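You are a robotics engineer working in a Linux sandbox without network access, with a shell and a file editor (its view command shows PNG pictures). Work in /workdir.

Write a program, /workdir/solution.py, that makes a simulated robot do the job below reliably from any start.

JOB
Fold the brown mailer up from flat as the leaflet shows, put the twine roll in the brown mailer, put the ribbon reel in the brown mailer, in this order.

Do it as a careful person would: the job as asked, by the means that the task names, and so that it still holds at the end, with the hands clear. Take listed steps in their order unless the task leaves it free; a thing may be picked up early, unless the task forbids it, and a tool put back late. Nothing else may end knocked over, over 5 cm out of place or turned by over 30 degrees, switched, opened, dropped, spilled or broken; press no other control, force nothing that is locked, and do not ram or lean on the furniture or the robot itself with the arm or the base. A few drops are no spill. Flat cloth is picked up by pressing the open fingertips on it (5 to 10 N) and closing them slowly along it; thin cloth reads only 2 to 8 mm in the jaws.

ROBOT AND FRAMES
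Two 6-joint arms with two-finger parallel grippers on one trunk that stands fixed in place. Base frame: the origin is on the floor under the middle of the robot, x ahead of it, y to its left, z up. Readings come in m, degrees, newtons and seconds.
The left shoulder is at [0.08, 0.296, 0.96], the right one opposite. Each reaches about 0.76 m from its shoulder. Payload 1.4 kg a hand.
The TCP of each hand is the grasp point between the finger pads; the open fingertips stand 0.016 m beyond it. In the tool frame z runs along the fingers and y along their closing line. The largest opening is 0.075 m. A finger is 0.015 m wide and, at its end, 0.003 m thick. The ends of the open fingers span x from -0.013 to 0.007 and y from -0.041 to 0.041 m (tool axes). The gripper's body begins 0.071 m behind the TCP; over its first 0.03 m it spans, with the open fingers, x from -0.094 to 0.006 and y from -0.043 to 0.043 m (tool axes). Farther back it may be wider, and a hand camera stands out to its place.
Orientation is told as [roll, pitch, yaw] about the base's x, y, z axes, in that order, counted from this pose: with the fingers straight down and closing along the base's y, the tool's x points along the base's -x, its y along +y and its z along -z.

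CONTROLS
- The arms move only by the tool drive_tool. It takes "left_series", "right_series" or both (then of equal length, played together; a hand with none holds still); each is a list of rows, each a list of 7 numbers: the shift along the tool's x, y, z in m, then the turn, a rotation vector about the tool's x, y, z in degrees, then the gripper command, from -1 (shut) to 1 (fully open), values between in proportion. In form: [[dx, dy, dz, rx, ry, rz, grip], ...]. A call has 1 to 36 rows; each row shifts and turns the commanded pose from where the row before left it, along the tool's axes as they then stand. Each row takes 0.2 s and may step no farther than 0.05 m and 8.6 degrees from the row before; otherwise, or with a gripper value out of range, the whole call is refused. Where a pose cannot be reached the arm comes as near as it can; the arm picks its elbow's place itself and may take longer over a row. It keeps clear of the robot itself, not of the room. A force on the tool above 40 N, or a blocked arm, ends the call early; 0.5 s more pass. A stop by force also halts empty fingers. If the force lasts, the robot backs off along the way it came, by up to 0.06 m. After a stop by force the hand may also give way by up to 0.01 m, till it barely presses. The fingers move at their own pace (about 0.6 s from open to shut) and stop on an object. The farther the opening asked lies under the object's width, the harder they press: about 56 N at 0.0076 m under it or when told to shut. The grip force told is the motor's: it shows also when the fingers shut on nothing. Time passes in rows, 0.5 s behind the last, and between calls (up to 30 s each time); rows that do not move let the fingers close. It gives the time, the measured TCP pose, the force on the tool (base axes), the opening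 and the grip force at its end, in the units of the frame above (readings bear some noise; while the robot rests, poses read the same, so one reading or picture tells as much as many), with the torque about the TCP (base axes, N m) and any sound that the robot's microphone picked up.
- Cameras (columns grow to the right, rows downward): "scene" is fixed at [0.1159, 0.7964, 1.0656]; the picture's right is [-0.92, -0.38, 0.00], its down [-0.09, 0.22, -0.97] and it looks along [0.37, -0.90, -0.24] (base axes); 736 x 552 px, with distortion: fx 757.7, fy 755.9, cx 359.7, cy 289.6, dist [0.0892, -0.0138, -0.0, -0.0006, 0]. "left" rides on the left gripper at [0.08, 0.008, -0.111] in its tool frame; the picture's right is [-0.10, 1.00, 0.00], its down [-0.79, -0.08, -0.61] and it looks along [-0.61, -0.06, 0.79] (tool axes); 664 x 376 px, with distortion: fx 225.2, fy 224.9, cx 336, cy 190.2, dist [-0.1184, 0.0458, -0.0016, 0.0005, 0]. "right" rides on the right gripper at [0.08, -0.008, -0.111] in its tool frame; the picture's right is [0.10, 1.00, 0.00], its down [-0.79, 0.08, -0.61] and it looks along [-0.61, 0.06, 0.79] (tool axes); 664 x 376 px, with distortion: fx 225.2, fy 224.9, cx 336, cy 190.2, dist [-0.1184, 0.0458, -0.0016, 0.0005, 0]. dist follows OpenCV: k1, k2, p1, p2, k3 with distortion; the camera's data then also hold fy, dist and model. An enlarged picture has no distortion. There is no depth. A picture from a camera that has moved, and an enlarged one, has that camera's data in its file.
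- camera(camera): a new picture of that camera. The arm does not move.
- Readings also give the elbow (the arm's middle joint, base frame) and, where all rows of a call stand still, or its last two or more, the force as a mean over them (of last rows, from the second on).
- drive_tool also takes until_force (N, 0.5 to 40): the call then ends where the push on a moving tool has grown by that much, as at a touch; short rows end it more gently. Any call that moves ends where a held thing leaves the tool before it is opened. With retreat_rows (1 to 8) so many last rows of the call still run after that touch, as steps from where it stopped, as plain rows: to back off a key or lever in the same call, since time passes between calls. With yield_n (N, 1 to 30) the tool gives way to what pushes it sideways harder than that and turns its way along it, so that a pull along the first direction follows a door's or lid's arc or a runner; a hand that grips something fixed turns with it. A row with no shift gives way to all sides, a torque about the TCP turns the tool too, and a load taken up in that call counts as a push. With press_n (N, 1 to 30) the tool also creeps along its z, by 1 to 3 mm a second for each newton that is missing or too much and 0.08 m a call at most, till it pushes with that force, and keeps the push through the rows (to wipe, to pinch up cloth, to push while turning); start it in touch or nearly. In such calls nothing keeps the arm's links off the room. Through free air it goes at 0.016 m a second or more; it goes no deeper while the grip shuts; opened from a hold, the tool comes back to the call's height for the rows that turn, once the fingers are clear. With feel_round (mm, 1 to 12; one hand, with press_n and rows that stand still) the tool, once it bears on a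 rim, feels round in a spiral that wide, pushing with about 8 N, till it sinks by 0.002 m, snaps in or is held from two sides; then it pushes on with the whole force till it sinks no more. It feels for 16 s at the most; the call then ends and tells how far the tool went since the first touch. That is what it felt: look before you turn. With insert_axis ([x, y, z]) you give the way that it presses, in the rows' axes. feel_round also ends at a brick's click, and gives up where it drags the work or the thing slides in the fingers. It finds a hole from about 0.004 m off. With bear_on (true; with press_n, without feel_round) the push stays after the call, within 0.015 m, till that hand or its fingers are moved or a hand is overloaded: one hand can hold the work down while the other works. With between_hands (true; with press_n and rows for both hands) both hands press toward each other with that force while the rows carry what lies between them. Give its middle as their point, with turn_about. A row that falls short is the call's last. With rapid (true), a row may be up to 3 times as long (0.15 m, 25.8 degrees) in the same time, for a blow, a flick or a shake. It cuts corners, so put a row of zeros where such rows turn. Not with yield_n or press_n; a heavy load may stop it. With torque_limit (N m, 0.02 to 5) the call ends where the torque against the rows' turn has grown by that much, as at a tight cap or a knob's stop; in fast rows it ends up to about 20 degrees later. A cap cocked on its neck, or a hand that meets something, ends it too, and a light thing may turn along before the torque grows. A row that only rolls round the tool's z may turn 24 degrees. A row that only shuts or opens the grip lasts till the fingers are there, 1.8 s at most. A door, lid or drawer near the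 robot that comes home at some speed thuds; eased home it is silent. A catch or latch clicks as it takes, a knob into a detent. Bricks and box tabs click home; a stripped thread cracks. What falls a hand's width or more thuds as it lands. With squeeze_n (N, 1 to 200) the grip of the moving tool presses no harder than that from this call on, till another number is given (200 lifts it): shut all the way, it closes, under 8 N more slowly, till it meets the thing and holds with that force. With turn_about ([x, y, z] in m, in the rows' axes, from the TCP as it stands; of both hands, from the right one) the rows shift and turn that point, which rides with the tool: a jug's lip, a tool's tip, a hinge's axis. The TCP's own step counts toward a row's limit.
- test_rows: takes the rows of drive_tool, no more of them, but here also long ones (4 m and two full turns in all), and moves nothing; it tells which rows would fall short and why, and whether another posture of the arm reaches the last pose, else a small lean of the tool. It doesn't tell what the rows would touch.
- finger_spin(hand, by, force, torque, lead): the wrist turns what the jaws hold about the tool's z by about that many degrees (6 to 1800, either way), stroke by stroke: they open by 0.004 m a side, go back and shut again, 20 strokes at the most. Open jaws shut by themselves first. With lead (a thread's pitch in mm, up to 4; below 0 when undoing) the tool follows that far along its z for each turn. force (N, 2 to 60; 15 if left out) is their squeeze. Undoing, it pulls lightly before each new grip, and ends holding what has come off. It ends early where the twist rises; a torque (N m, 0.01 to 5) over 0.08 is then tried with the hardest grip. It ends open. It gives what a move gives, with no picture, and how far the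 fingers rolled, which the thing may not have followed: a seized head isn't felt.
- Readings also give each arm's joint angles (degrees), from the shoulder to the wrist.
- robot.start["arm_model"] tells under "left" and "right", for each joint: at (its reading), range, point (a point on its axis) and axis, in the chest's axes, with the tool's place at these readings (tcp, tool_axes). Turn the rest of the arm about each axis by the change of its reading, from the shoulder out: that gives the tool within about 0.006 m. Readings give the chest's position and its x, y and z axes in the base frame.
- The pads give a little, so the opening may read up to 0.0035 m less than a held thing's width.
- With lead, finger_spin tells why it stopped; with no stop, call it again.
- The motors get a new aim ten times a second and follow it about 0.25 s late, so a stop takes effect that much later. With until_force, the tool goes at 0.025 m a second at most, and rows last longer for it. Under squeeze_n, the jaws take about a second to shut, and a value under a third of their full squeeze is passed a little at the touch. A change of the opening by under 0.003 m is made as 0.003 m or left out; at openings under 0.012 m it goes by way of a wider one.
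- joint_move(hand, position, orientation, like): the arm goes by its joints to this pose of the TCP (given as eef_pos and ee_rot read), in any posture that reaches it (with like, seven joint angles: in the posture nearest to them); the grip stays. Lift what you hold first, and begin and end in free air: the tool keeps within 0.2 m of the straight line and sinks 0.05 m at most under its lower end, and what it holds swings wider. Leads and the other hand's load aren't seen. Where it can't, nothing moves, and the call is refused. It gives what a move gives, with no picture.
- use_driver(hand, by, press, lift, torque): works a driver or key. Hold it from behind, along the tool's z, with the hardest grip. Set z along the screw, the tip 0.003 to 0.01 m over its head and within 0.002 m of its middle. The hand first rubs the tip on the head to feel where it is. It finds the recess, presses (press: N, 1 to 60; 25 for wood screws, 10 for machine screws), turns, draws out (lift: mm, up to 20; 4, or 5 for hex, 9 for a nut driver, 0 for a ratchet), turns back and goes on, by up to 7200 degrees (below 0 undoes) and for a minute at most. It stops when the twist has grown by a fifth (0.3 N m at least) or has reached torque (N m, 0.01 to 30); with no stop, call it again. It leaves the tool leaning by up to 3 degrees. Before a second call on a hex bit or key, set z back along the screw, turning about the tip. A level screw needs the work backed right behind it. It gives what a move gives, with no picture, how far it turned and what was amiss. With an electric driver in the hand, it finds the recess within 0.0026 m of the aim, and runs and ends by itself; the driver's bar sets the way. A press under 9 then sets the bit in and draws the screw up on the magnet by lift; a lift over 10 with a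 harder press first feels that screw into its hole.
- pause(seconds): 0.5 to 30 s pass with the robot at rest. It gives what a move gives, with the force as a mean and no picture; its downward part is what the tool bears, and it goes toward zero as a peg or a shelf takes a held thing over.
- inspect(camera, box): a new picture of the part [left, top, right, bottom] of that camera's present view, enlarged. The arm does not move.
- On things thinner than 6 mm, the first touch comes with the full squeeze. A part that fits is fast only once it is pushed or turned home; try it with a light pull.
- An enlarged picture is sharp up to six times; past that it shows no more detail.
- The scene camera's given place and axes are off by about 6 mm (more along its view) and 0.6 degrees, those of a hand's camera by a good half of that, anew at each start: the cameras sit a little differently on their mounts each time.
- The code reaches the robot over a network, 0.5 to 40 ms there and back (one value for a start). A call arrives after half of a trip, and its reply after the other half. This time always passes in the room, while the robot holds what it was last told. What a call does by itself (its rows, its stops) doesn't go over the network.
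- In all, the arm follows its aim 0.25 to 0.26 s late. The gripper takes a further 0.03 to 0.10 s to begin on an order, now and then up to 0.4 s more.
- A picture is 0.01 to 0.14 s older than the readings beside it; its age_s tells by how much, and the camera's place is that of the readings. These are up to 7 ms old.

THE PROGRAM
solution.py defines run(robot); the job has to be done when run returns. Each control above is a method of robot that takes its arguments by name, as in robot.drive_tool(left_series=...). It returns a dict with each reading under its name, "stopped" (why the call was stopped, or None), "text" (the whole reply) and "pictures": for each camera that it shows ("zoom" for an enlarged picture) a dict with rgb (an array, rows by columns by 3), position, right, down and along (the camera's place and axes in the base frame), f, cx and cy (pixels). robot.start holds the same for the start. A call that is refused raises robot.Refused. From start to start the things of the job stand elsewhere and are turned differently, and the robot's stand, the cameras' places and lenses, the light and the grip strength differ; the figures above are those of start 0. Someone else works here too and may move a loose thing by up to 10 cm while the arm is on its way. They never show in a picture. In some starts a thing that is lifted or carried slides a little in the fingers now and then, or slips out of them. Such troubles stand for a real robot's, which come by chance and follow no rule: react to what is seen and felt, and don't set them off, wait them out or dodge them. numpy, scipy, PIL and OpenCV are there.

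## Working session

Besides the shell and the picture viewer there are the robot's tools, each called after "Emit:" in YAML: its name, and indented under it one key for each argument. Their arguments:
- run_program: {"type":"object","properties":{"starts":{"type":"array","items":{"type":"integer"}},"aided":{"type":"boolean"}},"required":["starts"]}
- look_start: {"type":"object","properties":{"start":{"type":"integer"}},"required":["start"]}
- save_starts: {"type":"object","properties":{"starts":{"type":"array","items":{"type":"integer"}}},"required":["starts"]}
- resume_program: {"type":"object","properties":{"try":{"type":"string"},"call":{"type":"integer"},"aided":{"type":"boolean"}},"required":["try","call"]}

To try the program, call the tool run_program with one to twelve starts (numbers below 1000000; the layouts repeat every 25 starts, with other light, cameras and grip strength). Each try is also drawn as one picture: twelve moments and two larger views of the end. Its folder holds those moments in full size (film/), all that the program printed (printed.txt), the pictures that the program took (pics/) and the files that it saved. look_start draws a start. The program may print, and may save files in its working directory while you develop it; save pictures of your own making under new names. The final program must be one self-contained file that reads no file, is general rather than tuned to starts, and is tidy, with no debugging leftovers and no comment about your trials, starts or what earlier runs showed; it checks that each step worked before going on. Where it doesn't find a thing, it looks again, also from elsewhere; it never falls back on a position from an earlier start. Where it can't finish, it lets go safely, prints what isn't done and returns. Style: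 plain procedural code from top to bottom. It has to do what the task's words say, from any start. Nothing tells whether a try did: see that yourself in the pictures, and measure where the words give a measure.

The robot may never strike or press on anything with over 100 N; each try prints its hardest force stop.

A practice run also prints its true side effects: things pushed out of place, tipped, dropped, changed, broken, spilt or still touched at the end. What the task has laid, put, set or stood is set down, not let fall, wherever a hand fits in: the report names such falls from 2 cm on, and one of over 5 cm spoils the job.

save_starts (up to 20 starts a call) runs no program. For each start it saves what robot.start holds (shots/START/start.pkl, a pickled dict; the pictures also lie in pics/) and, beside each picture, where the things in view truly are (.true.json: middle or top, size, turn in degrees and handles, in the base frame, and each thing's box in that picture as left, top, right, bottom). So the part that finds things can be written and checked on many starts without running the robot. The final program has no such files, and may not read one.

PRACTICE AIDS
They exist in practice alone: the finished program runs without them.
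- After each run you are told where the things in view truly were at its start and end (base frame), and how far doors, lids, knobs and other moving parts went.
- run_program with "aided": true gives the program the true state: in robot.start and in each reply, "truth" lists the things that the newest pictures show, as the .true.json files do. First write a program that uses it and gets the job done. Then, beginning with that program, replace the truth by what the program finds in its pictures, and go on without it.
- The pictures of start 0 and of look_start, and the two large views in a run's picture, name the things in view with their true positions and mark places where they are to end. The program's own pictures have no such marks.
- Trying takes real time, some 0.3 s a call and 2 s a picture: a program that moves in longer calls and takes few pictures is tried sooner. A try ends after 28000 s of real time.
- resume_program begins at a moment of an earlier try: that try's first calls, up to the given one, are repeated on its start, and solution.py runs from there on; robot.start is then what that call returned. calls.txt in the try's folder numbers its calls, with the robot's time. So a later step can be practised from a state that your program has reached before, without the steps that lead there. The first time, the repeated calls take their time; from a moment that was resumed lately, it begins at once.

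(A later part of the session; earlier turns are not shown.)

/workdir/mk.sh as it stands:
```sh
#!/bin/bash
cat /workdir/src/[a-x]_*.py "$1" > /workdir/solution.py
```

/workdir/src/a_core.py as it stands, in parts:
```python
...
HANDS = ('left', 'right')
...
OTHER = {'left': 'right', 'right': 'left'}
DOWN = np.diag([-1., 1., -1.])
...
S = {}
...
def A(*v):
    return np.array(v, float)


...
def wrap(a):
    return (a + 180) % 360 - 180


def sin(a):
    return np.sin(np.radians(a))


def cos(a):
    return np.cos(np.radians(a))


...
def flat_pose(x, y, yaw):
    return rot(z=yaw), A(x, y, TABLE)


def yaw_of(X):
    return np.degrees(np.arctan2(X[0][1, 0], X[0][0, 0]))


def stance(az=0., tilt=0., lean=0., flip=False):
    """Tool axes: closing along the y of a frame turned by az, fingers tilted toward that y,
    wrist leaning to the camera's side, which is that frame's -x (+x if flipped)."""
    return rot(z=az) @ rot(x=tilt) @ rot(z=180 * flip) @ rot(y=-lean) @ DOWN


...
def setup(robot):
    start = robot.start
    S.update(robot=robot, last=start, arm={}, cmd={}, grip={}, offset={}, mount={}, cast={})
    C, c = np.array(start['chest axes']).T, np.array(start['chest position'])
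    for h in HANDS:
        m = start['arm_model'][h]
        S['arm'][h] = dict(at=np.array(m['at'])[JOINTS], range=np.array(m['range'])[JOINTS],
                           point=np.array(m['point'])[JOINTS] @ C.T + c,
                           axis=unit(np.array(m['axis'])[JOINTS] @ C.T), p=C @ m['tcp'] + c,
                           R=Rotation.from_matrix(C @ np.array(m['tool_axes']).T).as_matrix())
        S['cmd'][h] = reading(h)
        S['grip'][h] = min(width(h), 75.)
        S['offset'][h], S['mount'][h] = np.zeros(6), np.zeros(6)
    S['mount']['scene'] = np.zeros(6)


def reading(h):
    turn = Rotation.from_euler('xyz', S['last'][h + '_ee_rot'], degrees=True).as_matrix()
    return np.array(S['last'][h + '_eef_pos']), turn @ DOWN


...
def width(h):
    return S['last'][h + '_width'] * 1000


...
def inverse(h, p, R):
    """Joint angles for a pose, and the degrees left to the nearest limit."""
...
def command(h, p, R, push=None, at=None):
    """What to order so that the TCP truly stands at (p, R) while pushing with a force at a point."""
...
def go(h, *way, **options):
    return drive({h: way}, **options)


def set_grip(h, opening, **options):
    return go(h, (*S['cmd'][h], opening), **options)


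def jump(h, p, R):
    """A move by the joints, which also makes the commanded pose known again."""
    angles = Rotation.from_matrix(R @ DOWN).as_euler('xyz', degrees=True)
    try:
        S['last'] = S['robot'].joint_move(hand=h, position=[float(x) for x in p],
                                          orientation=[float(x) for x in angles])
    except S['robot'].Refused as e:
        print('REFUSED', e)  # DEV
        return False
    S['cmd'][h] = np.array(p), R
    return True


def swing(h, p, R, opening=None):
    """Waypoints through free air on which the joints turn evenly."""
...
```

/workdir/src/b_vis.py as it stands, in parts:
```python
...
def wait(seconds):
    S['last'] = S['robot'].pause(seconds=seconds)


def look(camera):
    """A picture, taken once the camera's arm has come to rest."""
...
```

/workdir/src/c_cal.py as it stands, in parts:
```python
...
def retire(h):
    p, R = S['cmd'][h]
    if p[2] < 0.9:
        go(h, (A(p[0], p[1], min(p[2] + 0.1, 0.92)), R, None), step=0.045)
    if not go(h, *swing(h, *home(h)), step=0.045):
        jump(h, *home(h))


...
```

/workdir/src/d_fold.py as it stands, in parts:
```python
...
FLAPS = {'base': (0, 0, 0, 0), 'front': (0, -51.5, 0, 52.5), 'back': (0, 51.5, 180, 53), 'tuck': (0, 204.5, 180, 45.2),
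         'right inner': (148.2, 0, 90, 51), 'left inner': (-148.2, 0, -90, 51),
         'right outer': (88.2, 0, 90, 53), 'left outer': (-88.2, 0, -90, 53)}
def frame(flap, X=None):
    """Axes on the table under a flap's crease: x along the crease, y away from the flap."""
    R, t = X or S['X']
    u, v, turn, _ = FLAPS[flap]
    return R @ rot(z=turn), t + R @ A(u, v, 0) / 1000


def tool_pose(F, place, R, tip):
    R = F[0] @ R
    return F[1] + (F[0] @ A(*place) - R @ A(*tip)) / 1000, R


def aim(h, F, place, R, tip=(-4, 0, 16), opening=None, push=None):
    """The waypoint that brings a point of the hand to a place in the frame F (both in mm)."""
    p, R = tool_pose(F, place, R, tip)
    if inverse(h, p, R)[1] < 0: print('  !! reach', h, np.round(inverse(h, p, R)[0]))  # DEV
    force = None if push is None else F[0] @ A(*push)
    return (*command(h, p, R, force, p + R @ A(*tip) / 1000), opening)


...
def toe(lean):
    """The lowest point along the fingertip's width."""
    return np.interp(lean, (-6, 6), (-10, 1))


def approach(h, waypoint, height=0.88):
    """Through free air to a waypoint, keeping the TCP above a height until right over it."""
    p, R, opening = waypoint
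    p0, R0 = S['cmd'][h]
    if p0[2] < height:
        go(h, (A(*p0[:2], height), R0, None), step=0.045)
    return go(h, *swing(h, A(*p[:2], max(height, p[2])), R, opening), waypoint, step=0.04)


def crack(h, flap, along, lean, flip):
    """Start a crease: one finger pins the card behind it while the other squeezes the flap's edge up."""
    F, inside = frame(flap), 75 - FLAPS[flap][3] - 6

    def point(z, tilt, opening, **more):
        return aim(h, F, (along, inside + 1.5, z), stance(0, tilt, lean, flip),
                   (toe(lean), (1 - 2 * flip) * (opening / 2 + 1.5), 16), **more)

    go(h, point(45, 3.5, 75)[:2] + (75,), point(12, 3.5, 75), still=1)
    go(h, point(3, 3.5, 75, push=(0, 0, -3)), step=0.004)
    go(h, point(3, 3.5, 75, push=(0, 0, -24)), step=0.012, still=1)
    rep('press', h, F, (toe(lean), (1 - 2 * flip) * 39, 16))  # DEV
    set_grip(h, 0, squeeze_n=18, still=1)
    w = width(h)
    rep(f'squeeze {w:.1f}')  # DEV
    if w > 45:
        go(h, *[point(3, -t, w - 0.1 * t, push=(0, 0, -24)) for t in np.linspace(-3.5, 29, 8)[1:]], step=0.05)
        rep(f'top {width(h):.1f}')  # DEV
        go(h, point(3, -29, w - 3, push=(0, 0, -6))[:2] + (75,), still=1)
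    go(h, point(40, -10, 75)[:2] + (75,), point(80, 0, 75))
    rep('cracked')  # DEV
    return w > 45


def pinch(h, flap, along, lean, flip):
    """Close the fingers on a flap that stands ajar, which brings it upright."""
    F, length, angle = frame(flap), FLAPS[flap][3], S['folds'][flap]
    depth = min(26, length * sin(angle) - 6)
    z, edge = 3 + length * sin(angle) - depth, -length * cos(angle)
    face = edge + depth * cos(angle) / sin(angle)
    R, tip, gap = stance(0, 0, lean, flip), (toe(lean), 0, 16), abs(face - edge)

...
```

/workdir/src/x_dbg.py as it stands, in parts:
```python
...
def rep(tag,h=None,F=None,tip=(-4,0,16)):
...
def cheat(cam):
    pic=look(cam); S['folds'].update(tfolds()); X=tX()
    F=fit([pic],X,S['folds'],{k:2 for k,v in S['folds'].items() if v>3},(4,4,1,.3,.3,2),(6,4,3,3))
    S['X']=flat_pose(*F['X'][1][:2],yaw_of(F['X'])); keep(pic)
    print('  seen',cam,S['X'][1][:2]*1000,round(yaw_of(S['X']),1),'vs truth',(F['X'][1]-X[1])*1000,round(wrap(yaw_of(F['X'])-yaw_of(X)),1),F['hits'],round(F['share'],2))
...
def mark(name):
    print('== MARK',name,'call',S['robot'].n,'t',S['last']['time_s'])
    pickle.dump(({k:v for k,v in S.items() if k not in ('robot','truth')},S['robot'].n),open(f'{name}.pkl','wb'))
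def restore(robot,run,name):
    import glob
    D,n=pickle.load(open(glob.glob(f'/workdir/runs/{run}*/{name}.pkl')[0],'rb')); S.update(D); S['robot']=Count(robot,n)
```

```bash
cd /workdir && python3 - <<'E'
import re
s=open('src/a_core.py').read()
s=s.replace("S.update(robot=robot, last=start, arm={}, cmd={}, grip={}, offset={}, mount={}, cast={})","S.update(robot=robot, last=start, arm={}, cmd={}, grip={}, offset={}, mount={}, cast={}, unsure=set(HANDS))")
s=s.replace("""                S['cmd'][h] = reading(h)
            return False""","""                S['cmd'][h] = reading(h)
                S['unsure'].add(h)
            return False""")
s=s.replace("""    S['cmd'][h] = np.array(p), R
    return True""","""    S['cmd'][h] = np.array(p), R
    S['unsure'].discard(h)
    return True""")
open('src/a_core.py','w').write(s)
s=open('src/d_fold.py').read()
i=s.index('def approach')
s=s[:i]+'''def approach(h, waypoint, height=0.88):
    """Through free air to a waypoint, keeping the TCP above a height until right over it."""
    p, R, opening = waypoint
    p0, R0 = S['cmd'][h]
    over = A(*p[:2], max(height, p[2]))
    if p0[2] < height - 0.002:
        go(h, (A(*p0[:2], height), R0, None), step=0.045)
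    go(h, *swing(h, over, R, opening), step=0.04)
    if h in S['unsure']:
        jump(h, over, R)
    return go(h, waypoint, step=0.04)


def margin(h, F, poses):
    return min(inverse(h, *tool_pose(F, place, R, (-4, 0, 16)))[1] for place, R in poses)


def crack(h, flap, along, lean, flip, press=20, squeeze=15):
    """Start a crease: one finger pins the card behind it while the other squeezes the flap's edge up."""
    F, inside = frame(flap), 75 - FLAPS[flap][3] - 6

    def point(z, tilt, opening, **more):
        return aim(h, F, (along, inside + 1.5, z), stance(0, tilt, lean, flip),
                   (toe(lean), (1 - 2 * flip) * (opening / 2 + 1.5), 16), **more)

    go(h, point(45, 3.5, 75)[:2] + (75,), point(12, 3.5, 75), still=1)
    go(h, point(3, 3.5, 75, push=(0, 0, -3)), step=0.004)
    go(h, point(3, 3.5, 75, push=(0, 0, -press)), step=0.012, still=1)
    rep('press', h, F, (toe(lean), (1 - 2 * flip) * 39, 16))  # DEV
    set_grip(h, 0, squeeze_n=squeeze, still=1)
    w = width(h)
    if w > 45:
        go(h, *[point(3, -t, w - 0.1 * t, push=(0, 0, -press)) for t in np.linspace(-3.5, 29, 8)[1:]], step=0.05)
        rep(f'top {w:.1f} {width(h):.1f}', h, F, (toe(lean), (1 - 2 * flip) * w / 2, 16))  # DEV
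        go(h, point(3, -29, w - 3, push=(0, 0, -6))[:2] + (75,), still=1)
    go(h, point(40, -10, 75)[:2] + (75,), point(80, 0, 75))
    rep('cracked')  # DEV
    return w > 45


def pinch(h, flap, along, lean, flip):
    """Close the fingers on a flap that stands ajar, which brings it upright. Gives the tips' height on it."""
    F, length, angle = frame(flap), FLAPS[flap][3], S['folds'][flap]
    depth = min(26, length * sin(angle) - 6)
    z, edge = 3 + length * sin(angle) - depth, -length * cos(angle)
    face = edge + depth * cos(angle) / sin(angle)
    R, tip, gap = stance(0, 0, lean, flip), (toe(lean), 0, 16), abs(face - edge)

    def point(y, z, opening, **more):
        return aim(h, F, (along, y, z), R, tip, opening, **more)

    middle = (edge + face) / 2
    go(h, point(middle, 80, gap + 22), point(middle, z + 1, gap + 22), still=1)
    rep('around', h, F, tip)  # DEV
    go(h, point(middle / 2, (z + length - depth) / 2 + 2, 0), point(0, length + 1.5 - depth, 0, push=(0, 0, -1.5)),
       step=0.004, still=2, squeeze_n=30)
    set_grip(h, 0, squeeze_n=200, still=1)
    rep(f'pinched {width(h):.1f}', h, F, tip)  # DEV
    return length + 1.5 - depth if 1 < width(h) < 5 else None


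def between(X, goal, share):
    turn = wrap(yaw_of(goal) - yaw_of(X))
    return flat_pose(*(X[1] + share * (goal[1] - X[1]))[:2], yaw_of(X) + share * turn)


def held_wall(h, grasp, X, angle, height, **more):
    """The waypoint that holds the pinched front wall at an angle."""
    along, lean, flip = grasp
    place = along, -height * cos(angle), 1.5 + (height - 1.5) * sin(angle)
    return aim(h, frame('front', X), place, stance(0, 90 - angle, lean, flip), (toe(lean), 0, 16), **more)


def drag(h, grasp, height, goal):
    way = [held_wall(h, grasp, between(S['X'], goal, share), 90, height, push=(0, 0, -1.5))
           for share in np.linspace(0, 1, 9)[1:]]
    done = go(h, *way, step=0.012, turn=4, still=2)
    S['X'] = goal
    rep(f'dragged {width(h):.1f}', h, frame('front'))  # DEV
    return done


def let_go(h, grasp, height, rest):
    """Open the fingers while following the front wall back to where it rests."""
    along, lean, flip = grasp
    F, R, tip = frame('front'), stance(0, 0, lean, flip), (toe(lean), 0, 16)
    y, z = -(height + 52) / 2 * cos(rest), max(12, height * sin(rest))
    go(h, aim(h, F, (along, y, z), R, tip, 50), step=0.012, still=1)
    go(h, aim(h, F, (along, y, 85), R, tip))
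    rep('let go')  # DEV
'''
open('src/d_fold.py','w').write(s)
E
cat > tmp/e3.py <<'E'

def hover(h,flap,along,lean,flip,z=85):
    approach(h,aim(h,frame(flap),(along,-20,z),stance(0,0,lean,flip),opening=75),0.85); cheat(h)
def run(robot):
    restore(robot,'031','cal'); S['unsure']=set()
    h='left'; g=(-30,0,False)
    for i in range(2):
        hover(h,'front',*g); crack(h,'front',*g)
    hover(h,'front',*g); mark('cracked')
    z=pinch(h,'front',*g)
    drag(h,g,z,flat_pose(.43,0,0)); let_go(h,g,z,42)
    hover(h,'front',*g); mark('station')
    z=pinch(h,'front',*g)
    for ang,holds in ((115,(0,30,30,60)),(136,(0,30,30))):
        for t in holds:
            go(h,*[held_wall(h,g,S['X'],a,z,push=(0,0,-2.5)) for a in np.linspace(90,ang,5)[1:]],turn=5,still=1); rep(f'over {ang} w{width(h):.1f}',h,frame('front'))
            for k in range(t//30): wait(30)
            go(h,*[held_wall(h,g,S['X'],a,z,push=(0,0,-1)) for a in np.linspace(ang,90,5)[1:]],turn=5,still=1)
            let_go(h,g,z,70); print('   held',t)
            cheat(h); z=pinch(h,'front',*g)
E
./mk.sh tmp/e3.py
```

```text
(no output)
```

Emit:
resume_program:
  try: "031_start9"
  call: 89
  aided: true

```text
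start 9: the program crashed; ended at 151 s after 31 calls; force stops 0; side effects: none; picture: runs/033_start9/film.png
truly, at the start (base frame, m): brown mailer middle [0.409, 0.026, 0.741], turned -8.0 degrees; twine roll middle [0.496, 0.342, 0.759], turned -33.0 degrees; brown mailer inside top [0.409, 0.03, 0.743], turned -8.0 degrees; ribbon reel middle [0.649, -0.199, 0.75], turned -120.0 degrees; brown mailer left back ear middle [0.313, 0.117, 0.741], turned to 0.0 degrees (shut 90.0, open 0.0); brown mailer left lid wing middle [0.335, 0.193, 0.741], turned to 0.0 degrees (shut 90.0, open 0.0); brown mailer left outer wall middle [0.295, 0.042, 0.741], turned to -0.0 degrees (shut 90.0, open 0.0); brown mailer left wall top middle [0.265, 0.047, 0.741], turned to -0.0 degrees (shut 90.0, open 0.0); brown mailer left inner wall middle [0.237, 0.051, 0.741], turned to -0.0 degrees (shut 90.0, open 0.0); brown mailer back wall middle [0.42, 0.104, 0.741], turned to -0.0 degrees (shut 90.0, open 0.0); brown mailer lid middle [0.43, 0.179, 0.741], turned to -0.0 degrees (shut 90.0, open 0.0); brown mailer left front ear middle [0.292, -0.034, 0.741], turned to -0.0 degrees (shut 90.0, open 0.0); brown mailer tuck flap middle [0.441, 0.251, 0.741], turned to -0.0 degrees (shut 90.0, open 0.0); brown mailer front wall middle [0.398, -0.051, 0.741], turned to 0.0 degrees (shut 90.0, open 0.0); brown mailer right lid wing middle [0.526, 0.167, 0.741], turned to 0.0 degrees (shut 90.0, open 0.0); brown mailer right back ear middle [0.526, 0.087, 0.741], turned to 0.0 degrees (shut 90.0, open 0.0)
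truly, at the end (base frame, m): brown mailer middle [0.415, 0.05, 0.741], turned -9.0 degrees; twine roll middle [0.496, 0.342, 0.759], turned -33.0 degrees; brown mailer inside top [0.415, 0.054, 0.743], turned -9.0 degrees; ribbon reel middle [0.649, -0.199, 0.75], turned -120.0 degrees; brown mailer front wall middle [0.403, -0.025, 0.749], turned to 17.3 degrees (shut 90.0, open 0.0); brown mailer left front ear middle [0.297, -0.007, 0.749], turned to 0.0 degrees (shut 90.0, open 0.0); brown mailer left outer wall middle [0.301, 0.069, 0.742], turned to 0.2 degrees (shut 90.0, open 0.0); brown mailer left wall top middle [0.272, 0.073, 0.742], turned to -0.1 degrees (shut 90.0, open 0.0); brown mailer right front ear middle [0.509, -0.042, 0.749], turned to -0.0 degrees (shut 90.0, open 0.0); brown mailer left inner wall middle [0.243, 0.078, 0.742], turned to -0.0 degrees (shut 90.0, open 0.0); brown mailer back wall middle [0.427, 0.127, 0.741], turned to 0.0 degrees (shut 90.0, open 0.0); brown mailer left back ear middle [0.321, 0.143, 0.742], turned to 0.2 degrees (shut 90.0, open 0.0); brown mailer right outer wall middle [0.528, 0.032, 0.742], turned to 0.1 degrees (shut 90.0, open 0.0); brown mailer right wall top middle [0.558, 0.027, 0.742], turned to -0.0 degrees (shut 90.0, open 0.0); brown mailer right back ear middle [0.533, 0.108, 0.742], turned to 0.0 degrees (shut 90.0, open 0.0); brown mailer right inner wall middle [0.586, 0.022, 0.742], turned to -0.0 degrees (shut 90.0, open 0.0)
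truly, parts that move: brown mailer left back ear turns from 90 (shut) to 0 (open) degrees: 0 at the start, 0 to 0.2 on the way, 0.2 at the end; brown mailer left lid wing turns from 90 (shut) to 0 (open) degrees: 0 at the start, 0 to 0 on the way, 0 at the end; brown mailer left outer wall turns from 90 (shut) to 0 (open) degrees: -0 at the start, -0 to 0.5 on the way, 0.2 at the end; brown mailer left wall top turns from 90 (shut) to 0 (open) degrees: -0 at the start, -0.1 to -0 on the way, -0.1 at the end; brown mailer left inner wall turns from 90 (shut) to 0 (open) degrees: -0 at the start, -0 to -0 on the way, -0 at the end; brown mailer back wall turns from 90 (shut) to 0 (open) degrees: -0 at the start, -0 to 0.1 on the way, 0 at the end; brown mailer lid turns from 90 (shut) to 0 (open) degrees: -0 at the start, -0 to -0 on the way, -0 at the end; brown mailer left front ear turns from 90 (shut) to 0 (open) degrees: -0 at the start, -0 to -0 on the way, 0 at the end
  seen left [402.43  15.83] -9.9 vs truth [ 1.11 -3.94  0.61] -0.1 167 0.98
press |  | M[-2,4,-1] y0 t0  l:[-31,16,2] f[2,1,20]
top 63.8 41.2 | F12 | M[-1,2,-1] y0 t0  l:[-29,21,-4] f[3,-2,18]
cracked | F12 | M[-2,4,0] y0 t0 
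  seen left [402.99  14.85] -9.8 vs truth [ 1.66 -4.92  0.77] 0.0 153 0.88
press | F12 | M[-2,5,-1] y-0 t0  l:[-31,17,2] f[2,0,19]
top 62.9 48.7 | F41 | M[-1,5,-1] y-0 t0  l:[-29,12,-1] f[4,-4,16]
cracked | F19 | M[-1,10,0] y-0 t0 
  seen left [405.23  20.42] -10.2 vs truth [ 1.76 -4.29  0.64] -0.4 152 0.91
== MARK cracked call 117 t 144.8
around | F19 | M[-2,4,0] y0 t0  l:[-29,-33,12] f[3,-2,-1]
pinched 0.0 | F17 | M[-1,23,-1] y-1 t0  l:[-33,3,34] f[2,-2,-1]
Traceback (most recent call last):
  File "solution.py", line 851, in run
    drag(h,g,z,flat_pose(.43,0,0)); let_go(h,g,z,42)
    ~~~~^^^^^^^^^^^^^^^^^^^^^^^^^^
  File "solution.py", line 742, in drag
    way = [held_wall(h, grasp, between(S['X'], goal, share), 90, height, push=(0, 0, -1.5))
           ~~~~~~~~~^^^^^^^^^^^^^^^^^^^^^^^^^^^^^^^^^^^^^^^^^^^^^^^^^^^^^^^^^^^^^^^^^^^^^^^
  File "solution.py", line 737, in held_wall
    place = along, -height * cos(angle), 1.5 + (height - 1.5) * sin(angle)
                   ^^^^^^^
TypeError: bad operand type for unary -: 'NoneType'
```

```bash
cd /workdir && python3 - <<'E'
s=open('src/d_fold.py').read()
i=s.index('def pinch'); j=s.index('def between')
s=s[:i]+'''def pinch(h, flap, along, lean, flip):
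    """Close the fingers on a flap that stands ajar, which brings it upright. Gives the tips' height on it."""
    F, length, angle = frame(flap), FLAPS[flap][3], S['folds'][flap]
    depth = min(26, length * sin(angle) - 1.5)
    z, edge = 1.5 + length * sin(angle) - depth, -length * cos(angle)
    face = edge + depth * cos(angle) / sin(angle)
    R, tip, gap = stance(0, 0, lean, flip), (toe(lean), 0, 16), min(abs(face - edge) + 26, 75)

    def point(y, z, opening, **more):
        return aim(h, F, (along, y, z), R, tip, opening, **more)

    middle, height = (edge + face) / 2, length + 1.5 - depth
    go(h, point(middle, 80, gap), point(middle, z + 10, gap), still=1)
    go(h, point(middle, z, gap, push=(0, 0, -2 * (z < 5))), step=0.005, still=1)
    rep('around', h, F, tip)  # DEV
    go(h, *[point(middle, z, 0)] * 3, point(middle / 2, (z + height) / 2, 0, push=(0, 0, -3)),
       point(0, height, 0, push=(0, 0, -1.5)), step=0.005, still=2, squeeze_n=30)
    rep(f'scooped {width(h):.1f}', h, F, tip)  # DEV
    set_grip(h, 0, squeeze_n=200, still=1)
    rep(f'pinched {width(h):.1f}', h, F, tip)  # DEV
    return height if 1 < width(h) < 5 else None


'''+s[j:]
open('src/d_fold.py','w').write(s)
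s=open('tmp/e3.py').read()
s=s.replace("restore(robot,'031','cal'); S['unsure']=set()","restore(robot,'033','cracked')").replace("""    for i in range(2):
        hover(h,'front',*g); crack(h,'front',*g)
    hover(h,'front',*g); mark('cracked')
""","")
open('tmp/e3.py','w').write(s)
E
./mk.sh tmp/e3.py
```

```text
(no output)
```

Emit:
resume_program:
  try: "033_start9"
  call: 117
  aided: true

```text
start 9: the program crashed; ended at 153 s after 4 calls; force stops 0; side effects: none; picture: runs/034_start9/film.png
truly, at the start (base frame, m): brown mailer middle [0.409, 0.026, 0.741], turned -8.0 degrees; twine roll middle [0.496, 0.342, 0.759], turned -33.0 degrees; brown mailer inside top [0.409, 0.03, 0.743], turned -8.0 degrees; ribbon reel middle [0.649, -0.199, 0.75], turned -120.0 degrees; brown mailer left back ear middle [0.313, 0.117, 0.741], turned to 0.0 degrees (shut 90.0, open 0.0); brown mailer left lid wing middle [0.335, 0.193, 0.741], turned to 0.0 degrees (shut 90.0, open 0.0); brown mailer left outer wall middle [0.295, 0.042, 0.741], turned to -0.0 degrees (shut 90.0, open 0.0); brown mailer left wall top middle [0.265, 0.047, 0.741], turned to -0.0 degrees (shut 90.0, open 0.0); brown mailer left inner wall middle [0.237, 0.051, 0.741], turned to -0.0 degrees (shut 90.0, open 0.0); brown mailer back wall middle [0.42, 0.104, 0.741], turned to -0.0 degrees (shut 90.0, open 0.0); brown mailer lid middle [0.43, 0.179, 0.741], turned to -0.0 degrees (shut 90.0, open 0.0); brown mailer left front ear middle [0.292, -0.034, 0.741], turned to -0.0 degrees (shut 90.0, open 0.0); brown mailer tuck flap middle [0.441, 0.251, 0.741], turned to -0.0 degrees (shut 90.0, open 0.0); brown mailer front wall middle [0.398, -0.051, 0.741],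 turned to 0.0 degrees (shut 90.0, open 0.0); brown mailer right lid wing middle [0.526, 0.167, 0.741], turned to 0.0 degrees (shut 90.0, open 0.0); brown mailer right back ear middle [0.526, 0.087, 0.741], turned to 0.0 degrees (shut 90.0, open 0.0)
truly, at the end (base frame, m): brown mailer middle [0.414, 0.068, 0.742], turned -10.0 degrees; twine roll middle [0.496, 0.342, 0.759], turned -33.0 degrees; brown mailer inside top [0.415, 0.072, 0.743], turned -10.0 degrees; ribbon reel middle [0.649, -0.199, 0.75], turned -120.0 degrees; brown mailer front wall middle [0.401, -0.007, 0.75], turned to 18.0 degrees (shut 90.0, open 0.0); brown mailer left front ear middle [0.295, 0.012, 0.749], turned to 0.0 degrees (shut 90.0, open 0.0); brown mailer left outer wall middle [0.301, 0.088, 0.742], turned to 0.1 degrees (shut 90.0, open 0.0); brown mailer right front ear middle [0.507, -0.025, 0.749], turned to -0.0 degrees (shut 90.0, open 0.0); brown mailer left wall top middle [0.271, 0.093, 0.742], turned to -0.1 degrees (shut 90.0, open 0.0); brown mailer left inner wall middle [0.243, 0.098, 0.742], turned to -0.0 degrees (shut 90.0, open 0.0); brown mailer right outer wall middle [0.527, 0.048, 0.742], turned to 0.1 degrees (shut 90.0, open 0.0); brown mailer back wall middle [0.428, 0.145, 0.742], turned to -0.0 degrees (shut 90.0, open 0.0); brown mailer left back ear middle [0.322, 0.162, 0.742], turned to 0.3 degrees (shut 90.0, open 0.0); brown mailer right wall top middle [0.557, 0.043, 0.742], turned to -0.0 degrees (shut 90.0, open 0.0); brown mailer right back ear middle [0.533, 0.125, 0.742], turned to 0.1 degrees (shut 90.0, open 0.0); brown mailer right inner wall middle [0.585, 0.038, 0.742], turned to -0.0 degrees (shut 90.0, open 0.0)
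truly, parts that move: brown mailer left back ear turns from 90 (shut) to 0 (open) degrees: 0 at the start, 0 to 0.3 on the way, 0.3 at the end; brown mailer left lid wing turns from 90 (shut) to 0 (open) degrees: 0 at the start, 0 to 0 on the way, 0 at the end; brown mailer left outer wall turns from 90 (shut) to 0 (open) degrees: -0 at the start, -0 to 0.5 on the way, 0.1 at the end; brown mailer left wall top turns from 90 (shut) to 0 (open) degrees: -0 at the start, -0.1 to -0 on the way, -0.1 at the end; brown mailer left inner wall turns from 90 (shut) to 0 (open) degrees: -0 at the start, -0 to -0 on the way, -0 at the end; brown mailer back wall turns from 90 (shut) to 0 (open) degrees: -0 at the start, -0 to 0.1 on the way, -0 at the end; brown mailer lid turns from 90 (shut) to 0 (open) degrees: -0 at the start, -0 to -0 on the way, -0 at the end; brown mailer left front ear turns from 90 (shut) to 0 (open) degrees: -0 at the start, -0 to -0 on the way, 0 at the end
around | F19 | M[-2,4,-1] y0 t0  l:[-31,-25,4] f[-1,1,3]
scooped 0.0 | F18 | M[-5,41,0] y-2 t0  l:[-32,2,31] f[1,-2,0]
pinched 0.0 | F18 | M[-5,41,0] y-2 t0  l:[-32,2,31] f[2,-1,-1]
Traceback (most recent call last):
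  File "solution.py", line 850, in run
    drag(h,g,z,flat_pose(.43,0,0)); let_go(h,g,z,42)
    ~~~~^^^^^^^^^^^^^^^^^^^^^^^^^^
  File "solution.py", line 744, in drag
    way = [held_wall(h, grasp, between(S['X'], goal, share), 90, height, push=(0, 0, -1.5))
           ~~~~~~~~~^^^^^^^^^^^^^^^^^^^^^^^^^^^^^^^^^^^^^^^^^^^^^^^^^^^^^^^^^^^^^^^^^^^^^^^
  File "solution.py", line 739, in held_wall
    place = along, -height * cos(angle), 1.5 + (height - 1.5) * sin(angle)
                   ^^^^^^^
TypeError: bad operand type for unary -: 'NoneType'
```

```bash
cd /workdir && cat > tmp/e4.py <<'E'

def run(robot):
    restore(robot,'033','cracked')
    h='left'; along,lean,flip=g=(-30,0,False)
    F=frame('front'); R, tip = stance(0, 0, lean, flip), (toe(lean), 0, 16)
    def point(y, z, opening, **more): return aim(h, F, (along, y, z), R, tip, opening, **more)
    go(h, point(-25, 80, 73), point(-25, 13, 73), still=1)
    go(h, point(-25, 3, 73, push=(0, 0, -2)), step=0.005, still=1); rep('around',h,F,tip)
    for o in (50,40,32,24,16):
        go(h, point(-25, 3, o, push=(0, 0, -2)),still=2,squeeze_n=30); rep(f"o{o} w{width(h):.1f} g{S['last'][h+'_grip_force']}",h,F,tip)
    look(h)
    for z in (6,10,15,20,26,32,38):
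        go(h, point(-25+z*.6, z, 0),still=1); rep(f"z{z} w{width(h):.1f} g{S['last'][h+'_grip_force']}",h,F,tip)
E
./mk.sh tmp/e4.py
```

```text
(no output)
```

Emit:
resume_program:
  try: "033_start9"
  call: 117
  aided: true

```text
start 9: the program ran to its end; ended at 164 s after 16 calls; force stops 0; side effects: box front is still touched; picture: runs/035_start9/film.png
truly, at the start (base frame, m): brown mailer middle [0.409, 0.026, 0.741], turned -8.0 degrees; twine roll middle [0.496, 0.342, 0.759], turned -33.0 degrees; brown mailer inside top [0.409, 0.03, 0.743], turned -8.0 degrees; ribbon reel middle [0.649, -0.199, 0.75], turned -120.0 degrees; brown mailer left back ear middle [0.313, 0.117, 0.741], turned to 0.0 degrees (shut 90.0, open 0.0); brown mailer left lid wing middle [0.335, 0.193, 0.741], turned to 0.0 degrees (shut 90.0, open 0.0); brown mailer left outer wall middle [0.295, 0.042, 0.741], turned to -0.0 degrees (shut 90.0, open 0.0); brown mailer left wall top middle [0.265, 0.047, 0.741], turned to -0.0 degrees (shut 90.0, open 0.0); brown mailer left inner wall middle [0.237, 0.051, 0.741], turned to -0.0 degrees (shut 90.0, open 0.0); brown mailer back wall middle [0.42, 0.104, 0.741], turned to -0.0 degrees (shut 90.0, open 0.0); brown mailer lid middle [0.43, 0.179, 0.741], turned to -0.0 degrees (shut 90.0, open 0.0); brown mailer left front ear middle [0.292, -0.034, 0.741], turned to -0.0 degrees (shut 90.0, open 0.0); brown mailer tuck flap middle [0.441, 0.251, 0.741], turned to -0.0 degrees (shut 90.0, open 0.0); brown mailer front wall middle [0.398, -0.051, 0.741], turned to 0.0 degrees (shut 90.0, open 0.0); brown mailer right lid wing middle [0.526, 0.167, 0.741], turned to 0.0 degrees (shut 90.0, open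 0.0); brown mailer right back ear middle [0.526, 0.087, 0.741], turned to 0.0 degrees (shut 90.0, open 0.0)
truly, at the end (base frame, m): brown mailer middle [0.411, 0.033, 0.742], turned -9.0 degrees; twine roll middle [0.496, 0.342, 0.759], turned -33.0 degrees; brown mailer inside top [0.412, 0.037, 0.744], turned -9.0 degrees; ribbon reel middle [0.649, -0.199, 0.75], turned -120.0 degrees; brown mailer front wall middle [0.403, -0.02, 0.769], turned to 85.6 degrees (shut 90.0, open 0.0); brown mailer left front ear middle [0.297, -0.004, 0.767], turned to 0.0 degrees (shut 90.0, open 0.0); brown mailer left outer wall middle [0.298, 0.05, 0.742], turned to 0.3 degrees (shut 90.0, open 0.0); brown mailer left wall top middle [0.268, 0.054, 0.742], turned to -0.1 degrees (shut 90.0, open 0.0); brown mailer right front ear middle [0.51, -0.036, 0.768], turned to -0.0 degrees (shut 90.0, open 0.0); brown mailer back wall middle [0.423, 0.11, 0.742], turned to 0.5 degrees (shut 90.0, open 0.0); brown mailer left inner wall middle [0.239, 0.059, 0.742], turned to -0.0 degrees (shut 90.0, open 0.0); brown mailer left back ear middle [0.317, 0.125, 0.742], turned to 0.3 degrees (shut 90.0, open 0.0); brown mailer right outer wall middle [0.525, 0.016, 0.742], turned to 0.3 degrees (shut 90.0, open 0.0); brown mailer right wall top middle [0.555, 0.012, 0.743], turned to -0.0 degrees (shut 90.0, open 0.0); brown mailer right back ear middle [0.529, 0.093, 0.742], turned to 0.2 degrees (shut 90.0, open 0.0); brown mailer lid middle [0.434, 0.186, 0.742], turned to 0.0 degrees (shut 90.0, open 0.0)
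truly, parts that move: brown mailer left back ear turns from 90 (shut) to 0 (open) degrees: 0 at the start, 0 to 0.3 on the way, 0.3 at the end; brown mailer left lid wing turns from 90 (shut) to 0 (open) degrees: 0 at the start, 0 to 0 on the way, 0 at the end; brown mailer left outer wall turns from 90 (shut) to 0 (open) degrees: -0 at the start, -0 to 0.4 on the way, 0.3 at the end; brown mailer left wall top turns from 90 (shut) to 0 (open) degrees: -0 at the start, -0.1 to -0 on the way, -0.1 at the end; brown mailer left inner wall turns from 90 (shut) to 0 (open) degrees: -0 at the start, -0 to -0 on the way, -0 at the end; brown mailer back wall turns from 90 (shut) to 0 (open) degrees: -0 at the start, -0 to 0.5 on the way, 0.5 at the end; brown mailer lid turns from 90 (shut) to 0 (open) degrees: -0 at the start, -0 to 0.1 on the way, 0 at the end; brown mailer left front ear turns from 90 (shut) to 0 (open) degrees: -0 at the start, -0 to -0 on the way, 0 at the end
around | F19 | M[-2,4,-1] y0 t0  l:[-30,-25,5] f[2,-1,3]
o50 w49.7 g0.5 | F19 | M[-2,4,0] y0 t0  l:[-30,-23,4] f[3,-1,3]
o40 w40.2 g3.1 | F24 | M[-2,5,-1] y0 t0  l:[-29,-24,8] f[-2,1,3]
o32 w33.0 g5.5 | F29 | M[-2,6,-1] y0 t0  l:[-28,-25,12] f[-3,1,5]
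o24 w26.6 g11.8 | F35 | M[-1,6,-1] y0 t0  l:[-28,-26,16] f[2,-2,6]
o16 w19.5 g20.9 | F43 | M[-1,6,-1] y0 t0  l:[-28,-25,22] f[0,0,8]
z6 w12.9 g24.9 | F43 | M[-1,6,-1] y0 t0  l:[-28,-20,29] f[-6,3,9]
z10 w9.0 g27.6 | F65 | M[-1,6,-1] y0 t0  l:[-28,-13,33] f[-6,6,9]
z15 w2.9 g30.5 | F83 | M[-2,6,-1] y0 t0  l:[-30,-3,36] f[-4,3,7]
z20 w2.9 g29.4 | F84 | M[-2,6,-1] y0 t0  l:[-30,-2,36] f[3,-1,7]
z26 w2.8 g28.8 | F85 | M[-2,5,-1] y0 t0  l:[-30,0,36] f[-1,1,4]
z32 w2.8 g29.4 | F85 | M[-2,5,-1] y0 t0  l:[-29,1,37] f[4,-3,3]
z38 w2.8 g29.4 | F86 | M[-3,6,0] y-1 t0  l:[-30,3,38] f[3,-2,1]
```

```bash
cd /workdir && python3 - <<'E'
s=open('src/d_fold.py').read()
i=s.index("    go(h, *[point(middle, z, 0)] * 3"); j=s.index("    set_grip(h, 0, squeeze_n=200")
s=s[:i]+'''    way = []
    for opening in np.arange(gap - 8, 11.9, -4):
        a = max(min(angle, 180 - angle), np.degrees(np.arctan2(depth + 3, opening)))
        y = middle if a <= angle or angle > 90 else opening / 2 - length * cos(a)
        way += [point(y, 1.5 + length * sin(a) - depth, opening, push=(0, 0, -3 * (angle < 60)))] * 2
    go(h, *way, *[way[-1][:2] + (0,)] * 2, point(0, height, 0, push=(0, 0, -1.5)), step=0.008, still=1, squeeze_n=30)
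    rep(f'scooped {width(h):.1f}', h, F, tip)  # DEV
'''+s[j:]
open('src/d_fold.py','w').write(s)
E
./mk.sh tmp/e3.py
```

```text
(no output)
```

Emit:
resume_program:
  try: "033_start9"
  call: 117
  aided: true

```text
start 9: the program ran to its end; ended at 493 s after 101 calls; force stops 0; side effects: box front is still touched; picture: runs/036_start9/film.png
truly, at the start (base frame, m): brown mailer middle [0.409, 0.026, 0.741], turned -8.0 degrees; twine roll middle [0.496, 0.342, 0.759], turned -33.0 degrees; brown mailer inside top [0.409, 0.03, 0.743], turned -8.0 degrees; ribbon reel middle [0.649, -0.199, 0.75], turned -120.0 degrees; brown mailer left back ear middle [0.313, 0.117, 0.741], turned to 0.0 degrees (shut 90.0, open 0.0); brown mailer left lid wing middle [0.335, 0.193, 0.741], turned to 0.0 degrees (shut 90.0, open 0.0); brown mailer left outer wall middle [0.295, 0.042, 0.741], turned to -0.0 degrees (shut 90.0, open 0.0); brown mailer left wall top middle [0.265, 0.047, 0.741], turned to -0.0 degrees (shut 90.0, open 0.0); brown mailer left inner wall middle [0.237, 0.051, 0.741], turned to -0.0 degrees (shut 90.0, open 0.0); brown mailer back wall middle [0.42, 0.104, 0.741], turned to -0.0 degrees (shut 90.0, open 0.0); brown mailer lid middle [0.43, 0.179, 0.741], turned to -0.0 degrees (shut 90.0, open 0.0); brown mailer left front ear middle [0.292, -0.034, 0.741], turned to -0.0 degrees (shut 90.0, open 0.0); brown mailer tuck flap middle [0.441, 0.251, 0.741], turned to -0.0 degrees (shut 90.0, open 0.0); brown mailer front wall middle [0.398, -0.051, 0.741], turned to 0.0 degrees (shut 90.0, open 0.0); brown mailer right lid wing middle [0.526, 0.167, 0.741], turned to 0.0 degrees (shut 90.0, open 0.0); brown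 mailer right back ear middle [0.526, 0.087, 0.741], turned to 0.0 degrees (shut 90.0, open 0.0)
truly, at the end (base frame, m): brown mailer middle [0.463, 0.046, 0.742], turned 0.0 degrees; twine roll middle [0.496, 0.342, 0.759], turned -33.0 degrees; brown mailer inside top [0.463, 0.05, 0.743], turned 0.0 degrees; ribbon reel middle [0.649, -0.199, 0.75], turned -120.0 degrees; brown mailer front wall middle [0.464, -0.006, 0.768], turned to 89.2 degrees (shut 90.0, open 0.0); brown mailer left front ear middle [0.356, -0.007, 0.767], turned to -0.2 degrees (shut 90.0, open 0.0); brown mailer left outer wall middle [0.348, 0.045, 0.742], turned to 0.3 degrees (shut 90.0, open 0.0); brown mailer left wall top middle [0.318, 0.045, 0.742], turned to -0.1 degrees (shut 90.0, open 0.0); brown mailer back wall middle [0.463, 0.124, 0.742], turned to -0.0 degrees (shut 90.0, open 0.0); brown mailer right front ear middle [0.571, -0.005, 0.767], turned to -0.2 degrees (shut 90.0, open 0.0); brown mailer left back ear middle [0.355, 0.122, 0.742], turned to 0.4 degrees (shut 90.0, open 0.0); brown mailer left inner wall middle [0.289, 0.045, 0.742], turned to -0.0 degrees (shut 90.0, open 0.0); brown mailer right outer wall middle [0.578, 0.047, 0.742], turned to 0.0 degrees (shut 90.0, open 0.0); brown mailer right wall top middle [0.608, 0.047, 0.742], turned to -0.0 degrees (shut 90.0, open 0.0); brown mailer right back ear middle [0.57, 0.123, 0.742], turned to 0.1 degrees (shut 90.0, open 0.0); brown mailer lid middle [0.462, 0.2, 0.742], turned to 0.0 degrees (shut 90.0, open 0.0)
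truly, parts that move: brown mailer left back ear turns from 90 (shut) to 0 (open) degrees: 0 at the start, 0 to 0.5 on the way, 0.4 at the end; brown mailer left lid wing turns from 90 (shut) to 0 (open) degrees: 0 at the start, 0 to 0 on the way, 0 at the end; brown mailer left outer wall turns from 90 (shut) to 0 (open) degrees: -0 at the start, -0 to 0.5 on the way, 0.3 at the end; brown mailer left wall top turns from 90 (shut) to 0 (open) degrees: -0 at the start, -0.1 to -0 on the way, -0.1 at the end; brown mailer left inner wall turns from 90 (shut) to 0 (open) degrees: -0 at the start, -0 to -0 on the way, -0 at the end; brown mailer back wall turns from 90 (shut) to 0 (open) degrees: -0 at the start, -0 to 10.9 on the way, -0 at the end; brown mailer lid turns from 90 (shut) to 0 (open) degrees: -0 at the start, -0 to 3 on the way, 0 at the end; brown mailer left front ear turns from 90 (shut) to 0 (open) degrees: -0 at the start, -0.3 to -0 on the way, -0.2 at the end
 
   held 30
  seen left [441.49  23.51] -0.2 vs truth [ 0.94 -3.04  0.66] -0.4 174 0.98
  !! reach left [41. 73. 23. 85. 90. 41.]
around | F63 | M[-1,3,0] y0 t0  l:[-32,-17,24] f[0,-1,2]
scooped 2.2 | F88 | M[-2,2,-1] y0 t0  l:[-33,0,21] f[3,-2,1]
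pinched 2.1 | F88 | M[-3,2,0] y0 t0  l:[-34,1,21] f[3,-4,0]
over 115 w2.1 | F113 | M[-1,6,-1] y-1 t0  l:[-33,13,19] f[1,-1,2]
  !! reach left [41. 71. 25. 84. 90. 41.]
let go | F66 | M[2,7,0] y0 t0 
   held 30
  seen left [444.98  26.42] -0.6 vs truth [ 1.3  -4.03  0.41] -0.8 175 0.94
  !! reach left [41. 72. 25. 84. 90. 40.]
around | F66 | M[-1,4,0] y1 t0  l:[-31,-14,26] f[-1,0,1]
scooped 2.2 | F89 | M[-2,0,0] y-0 t0  l:[-33,-1,24] f[3,-4,1]
pinched 2.1 | F89 | M[-2,0,0] y-0 t0  l:[-33,0,24] f[0,-2,1]
over 115 w2.1 | F114 | M[-1,5,-1] y-0 t0  l:[-33,13,21] f[10,-6,0]
  !! reach left [41. 71. 24. 84. 90. 40.]
let go | F67 | M[2,7,0] y-0 t0 
   held 60
  seen left [448.68  30.36] -1.0 vs truth [ 1.91 -3.    0.17] -0.2 173 0.96
  !! reach left [40. 71. 25. 83. 90. 39.]
around | F67 | M[-2,3,0] y0 t0  l:[-31,-14,25] f[-9,7,2]
scooped 2.2 | F89 | M[-4,0,-1] y0 t0  l:[-32,-2,25] f[3,-3,2]
pinched 2.2 | F89 | M[-4,0,-1] y0 t0  l:[-32,-2,25] f[1,-1,1]
over 136 w2.2 | F134 | M[0,6,-1] y0 t0  l:[-31,21,17] f[0,0,2]
  !! reach left [40. 71. 25. 84. 90. 39.]
let go | F73 | M[1,6,0] y0 t0 
   held 0
  seen left [451.63  33.8 ] -1.1 vs truth [ 1.77 -2.46  0.17] -0.3 169 0.98
  !! reach left [39. 69. 29. 81. 90. 38.]
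around | F73 | M[-2,2,0] y0 t0  l:[-32,-12,27] f[1,-1,1]
scooped 2.2 | F89 | M[-3,1,0] y0 t0  l:[-34,1,22] f[3,-3,2]
pinched 2.1 | F89 | M[-3,2,0] y0 t0  l:[-33,1,22] f[0,-1,0]
over 136 w2.1 | F134 | M[1,9,-1] y0 t0  l:[-32,22,15] f[1,0,3]
  !! reach left [40. 71. 25. 84. 90. 39.]
let go | F80 | M[2,5,0] y0 t0 
   held 30
  seen left [455.94  36.06] -1.3 vs truth [ 1.98 -3.07  0.18] -0.5 169 0.98
around | F80 | M[-2,3,0] y1 t0  l:[-31,-8,30] f[0,-1,0]
scooped 2.4 | F89 | M[-3,0,0] y1 t0  l:[-32,-1,26] f[3,-3,2]
pinched 2.2 | F89 | M[-3,0,0] y1 t0  l:[-32,-1,25] f[2,-2,1]
over 136 w2.2 | F134 | M[1,6,-1] y-0 t0  l:[-32,22,18] f[0,-1,2]
  !! reach left [39. 74. 20. 87. 90. 38.]
let go | F80 | M[1,6,0] y1 t0 
   held 30
  seen left [459.19  38.88] -1.3 vs truth [ 2.14 -3.16  0.28] -0.5 155 0.96
  !! reach left [38. 69. 30. 81. 90. 37.]
around | F80 | M[-2,3,0] y1 t0  l:[-31,-7,30] f[5,-4,0]
scooped 2.2 | F89 | M[-3,-1,0] y-0 t0  l:[-32,-2,25] f[12,-9,1]
pinched 2.2 | F89 | M[-3,-1,0] y-0 t0  l:[-32,-2,25] f[2,-1,0]
```

```bash
cd /workdir && head -38 runs/036_start9/printed.txt
```

```text
around | F19 | M[-2,4,-1] y0 t0  l:[-31,-25,4] f[-2,1,3]
scooped 2.8 | F87 | M[-3,5,0] y0 t0  l:[-30,2,38] f[11,-7,1]
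pinched 2.7 | F87 | M[-3,5,0] y0 t0  l:[-30,2,37] f[0,-1,1]
dragged 2.7 | F86 | M[-5,8,0] y0 t1  l:[-32,4,39] f[-4,3,1]
  !! reach left [45. 86.  7. 86. 90. 46.]
CUT None ["left hand out of reach, approached as far as the arm can: row 3 (row 3: the arm can't take that pose from this posture; short by 0.012 m and 0.0 degrees)"]
  !! reach left [45. 81.  6. 93. 90. 46.]
CUT None ["left hand out of reach, approached as far as the arm can: row 1 (row 1: the arm can't take that pose from this posture; short by 0.024 m and 0.0 degrees)"]
let go | F48 | M[1,9,0] y0 t0 
  !! reach left [44. 80.  6. 93. 90. 44.]
CUT None ["left hand out of reach, approached as far as the arm can: row 1 (row 1: the arm can't take that pose from this posture; short by 0.021 m and 0.0 degrees)"]
CUT None ['left hand out of reach, approached as far as the arm can: row 2 (row 2: joint 4 at its end (1 is at the shoulder); short by 0.009 m and 0.0 degrees)']
REFUSED it found no way there; nothing moved
CUT None ['left hand out of reach, approached as far as the arm can: row 1 (row 1: joint 4 at its end (1 is at the shoulder); short by 0.01 m and 2.0 degrees)']
  seen left [432.02   5.14] 0.3 vs truth [ 1.02 -3.7   0.48] 0.0 134 0.92
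== MARK station call 130 t 165.8
  !! reach left [44. 81.  7. 92. 90. 44.]
  !! reach left [44. 80. 21. 79. 90. 44.]
CUT None ['left hand out of reach, approached as far as the arm can: row 1 (row 1: joint 4 at its end (1 is at the shoulder); short by 0.011 m and 0.0 degrees)']
  !! reach left [44. 79. 24. 76. 90. 44.]
around | F48 | M[-1,4,0] y-0 t0  l:[-33,-24,15] f[-1,1,0]
  !! reach left [44. 79. 24. 76. 90. 44.]
  !! reach left [44. 79. 24. 76. 90. 44.]
  !! reach left [44. 79. 24. 76. 90. 44.]
  !! reach left [44. 79. 24. 76. 90. 44.]
  !! reach left [44. 78. 26. 75. 90. 44.]
  !! reach left [44. 77. 28. 75. 90. 44.]
  !! reach left [44. 76. 30. 74. 90. 44.]
scooped 2.2 | F81 B4 lid2 | M[-2,7,7] y-0 t6  l:[-36,5,18] f[0,-1,-1]
pinched 2.1 | F81 B4 lid2 | M[-2,7,7] y-0 t6  l:[-36,5,18] f[2,-4,0]
over 115 w2.1 | F100 B11 | M[-1,17,10] y1 t11  l:[-35,17,24] f[-3,1,4]
  !! reach left [43. 76. 14. 89. 90. 44.]
let go | F53 | M[3,18,0] y-0 t0 
   held 0
  seen left [436.16  19.22] -0.1 vs truth [ 0.73 -3.49  0.63] -0.3 159 0.89
  !! reach left [43. 77. 14. 89. 90. 43.]
around | F53 | M[-1,3,0] y0 t0  l:[-33,-21,17] f[-3,2,0]
scooped 2.2 | F83 B2 lid2 | M[-2,7,4] y0 t4  l:[-36,4,17] f[3,-3,0]
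```

```bash
cd /workdir && cat >> src/d_fold.py <<'E'


def hold(h, F, place, R, press=20):
    """Pin the mailer's floor with the closed fingertips. It stays pinned until unhold."""
    x, y = place
    approach(h, aim(h, F, A(x, y, 3) - R[:, 2] * 75 / -R[2, 2], R, opening=0))
    go(h, aim(h, F, (x, y, 12), R), step=0.02, still=1)
    go(h, aim(h, F, (x, y, 3), R, push=(0, 0, -3)), step=0.004)
    go(h, aim(h, F, (x, y, 3), R, push=(0, 0, -press)), step=0.012, still=1)
    rep('hold', h, F)  # DEV
    S['held'] = h, F, place, R


def unhold():
    h, F, (x, y), R = S['held']
    go(h, aim(h, F, (x, y, 3), R), aim(h, F, (x, y, 10), R), step=0.012)
    go(h, aim(h, F, A(x, y, 3) - R[:, 2] * 75 / -R[2, 2], R))


def wall_arc(h, F, along, R, angles, force=1.):
    """Waypoints of a fingertip that pushes a wall up from outside."""
    way = []
    for a in angles:
        normal = A(0, sin(a), cos(a))
        place = A(along, -40 * cos(a), 1.5 + 40 * sin(a)) - 3 * normal
        way.append(aim(h, F, place, R, push=normal * force * (0.033 * a + 0.8)))
    return way


def overfold(h, flap, along, R, start):
    """Bend a wall well past upright, hold it there and let it come back slowly."""
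    F = frame(flap)
    for a in np.arange(start, 131, 20):  # DEV
        go(h, *wall_arc(h, F, along, R, [a]), step=0.008); rep(f'  arc {a}', h, F)  # DEV
    go(h, *wall_arc(h, F, along, R, [140]), *wall_arc(h, F, along, R, [142], 1.5), step=0.008)
    rep('over', h, F)  # DEV
    wait(30)
    rep('held', h, F)  # DEV
    way = [w for a in range(135, 60, -10) for w in wall_arc(h, F, along, R, [a], max(0, (a - 90) / 60))]
    go(h, *way, step=0.008)
    go(h, aim(h, F, (along, -60, 60), R))
    rep('back', h, F)  # DEV


def natural(h, F, place, tilt, lean=0., az=0.):
    """Of the two ways round, the tool's axes that are easier to reach."""
    return max((stance(az, tilt, lean, flip) for flip in (False, True)), key=lambda R: margin(h, F, [(place, R)]))


def raise_front(h):
    F = frame('front')
    along = 22 * np.sign(-F[0][0, 0])
    hold(OTHER[h], F, (along, 65), natural(OTHER[h], F, (along, 65, 3), -35))
    R, a = natural(h, F, (along, -30, 20), 48), S['folds']['front']
    approach(h, aim(h, F, (along, -80, 50), R, opening=0))
    go(h, aim(h, F, (along, -62, 8 + a / 4), R), *wall_arc(h, F, along, R, [a - 10], 0), step=0.015)
    overfold(h, 'front', along, R, a)
    unhold()


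def raise_back(h):
    F = frame('back')
    hold(OTHER[h], F, (0, 54), natural(OTHER[h], F, (0, 54, 3), -32))
    R = natural(h, F, (0, -150, 20), 55)
    approach(h, aim(h, F, (0, -225, 40), R, opening=0))
    go(h, aim(h, F, (0, -215, 10), R), still=1)
    go(h, aim(h, F, (0, -212, 2.5), R, push=(0, 0, -0.5)), step=0.004)
    for y, z in ((-188, 4), (-172, 22), (-150, 65), (-110, 120), (-60, 100), (-25, 55)):
        go(h, aim(h, F, (0, y, z), R), step=0.01); rep(f'  plough {y},{z}', h, F)
    overfold(h, 'back', 0, R, 70)
    unhold()
E
cat > tmp/e5.py <<'E'

def hover(h,flap,along,lean,flip,z=85):
    approach(h,aim(h,frame(flap),(along,-20,z),stance(0,0,lean,flip),opening=75),0.85); cheat(h)
def run(robot):
    restore(robot,'033','cracked')
    h='left'; g=(-30,0,False)
    z=pinch(h,'front',*g)
    drag(h,g,z,flat_pose(.42,0.02,0)); let_go(h,g,z,42); retire(h)
    # twine out of the way
    p=A(.493,.335,.757)
    approach(h,(*command(h,p+A(0,0,.08),DOWN),75)); go(h,(*command(h,p,DOWN),75),step=.015); set_grip(h,0,squeeze_n=15,still=4); print(width(h))
    q=A(.34,.40,.758); go(h,(*command(h,p+A(0,0,.05),DOWN),None),(*command(h,q+A(0,0,.05),DOWN),None),(*command(h,q,DOWN),None),step=.015); set_grip(h,75,still=2); retire(h)
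    hover('right','front',-22,0,False)
    mark('station')
    raise_front('right'); cheat('right'); retire('right'); mark('front')
    F=frame('tuck'); flip=margin(h,F,[((0,0,0),stance(0,0,0,True))])>margin(h,F,[((0,0,0),stance(0,0,0,False))])
    for i in range(2):
        hover(h,'tuck',0,0,flip); crack(h,'tuck',0,0,flip)
    hover(h,'tuck',0,0,flip); mark('tuck')
    raise_back('left'); retire('left'); retire('right'); cheat('scene'); mark('back')
E
./mk.sh tmp/e5.py
```

```text
(no output)
```

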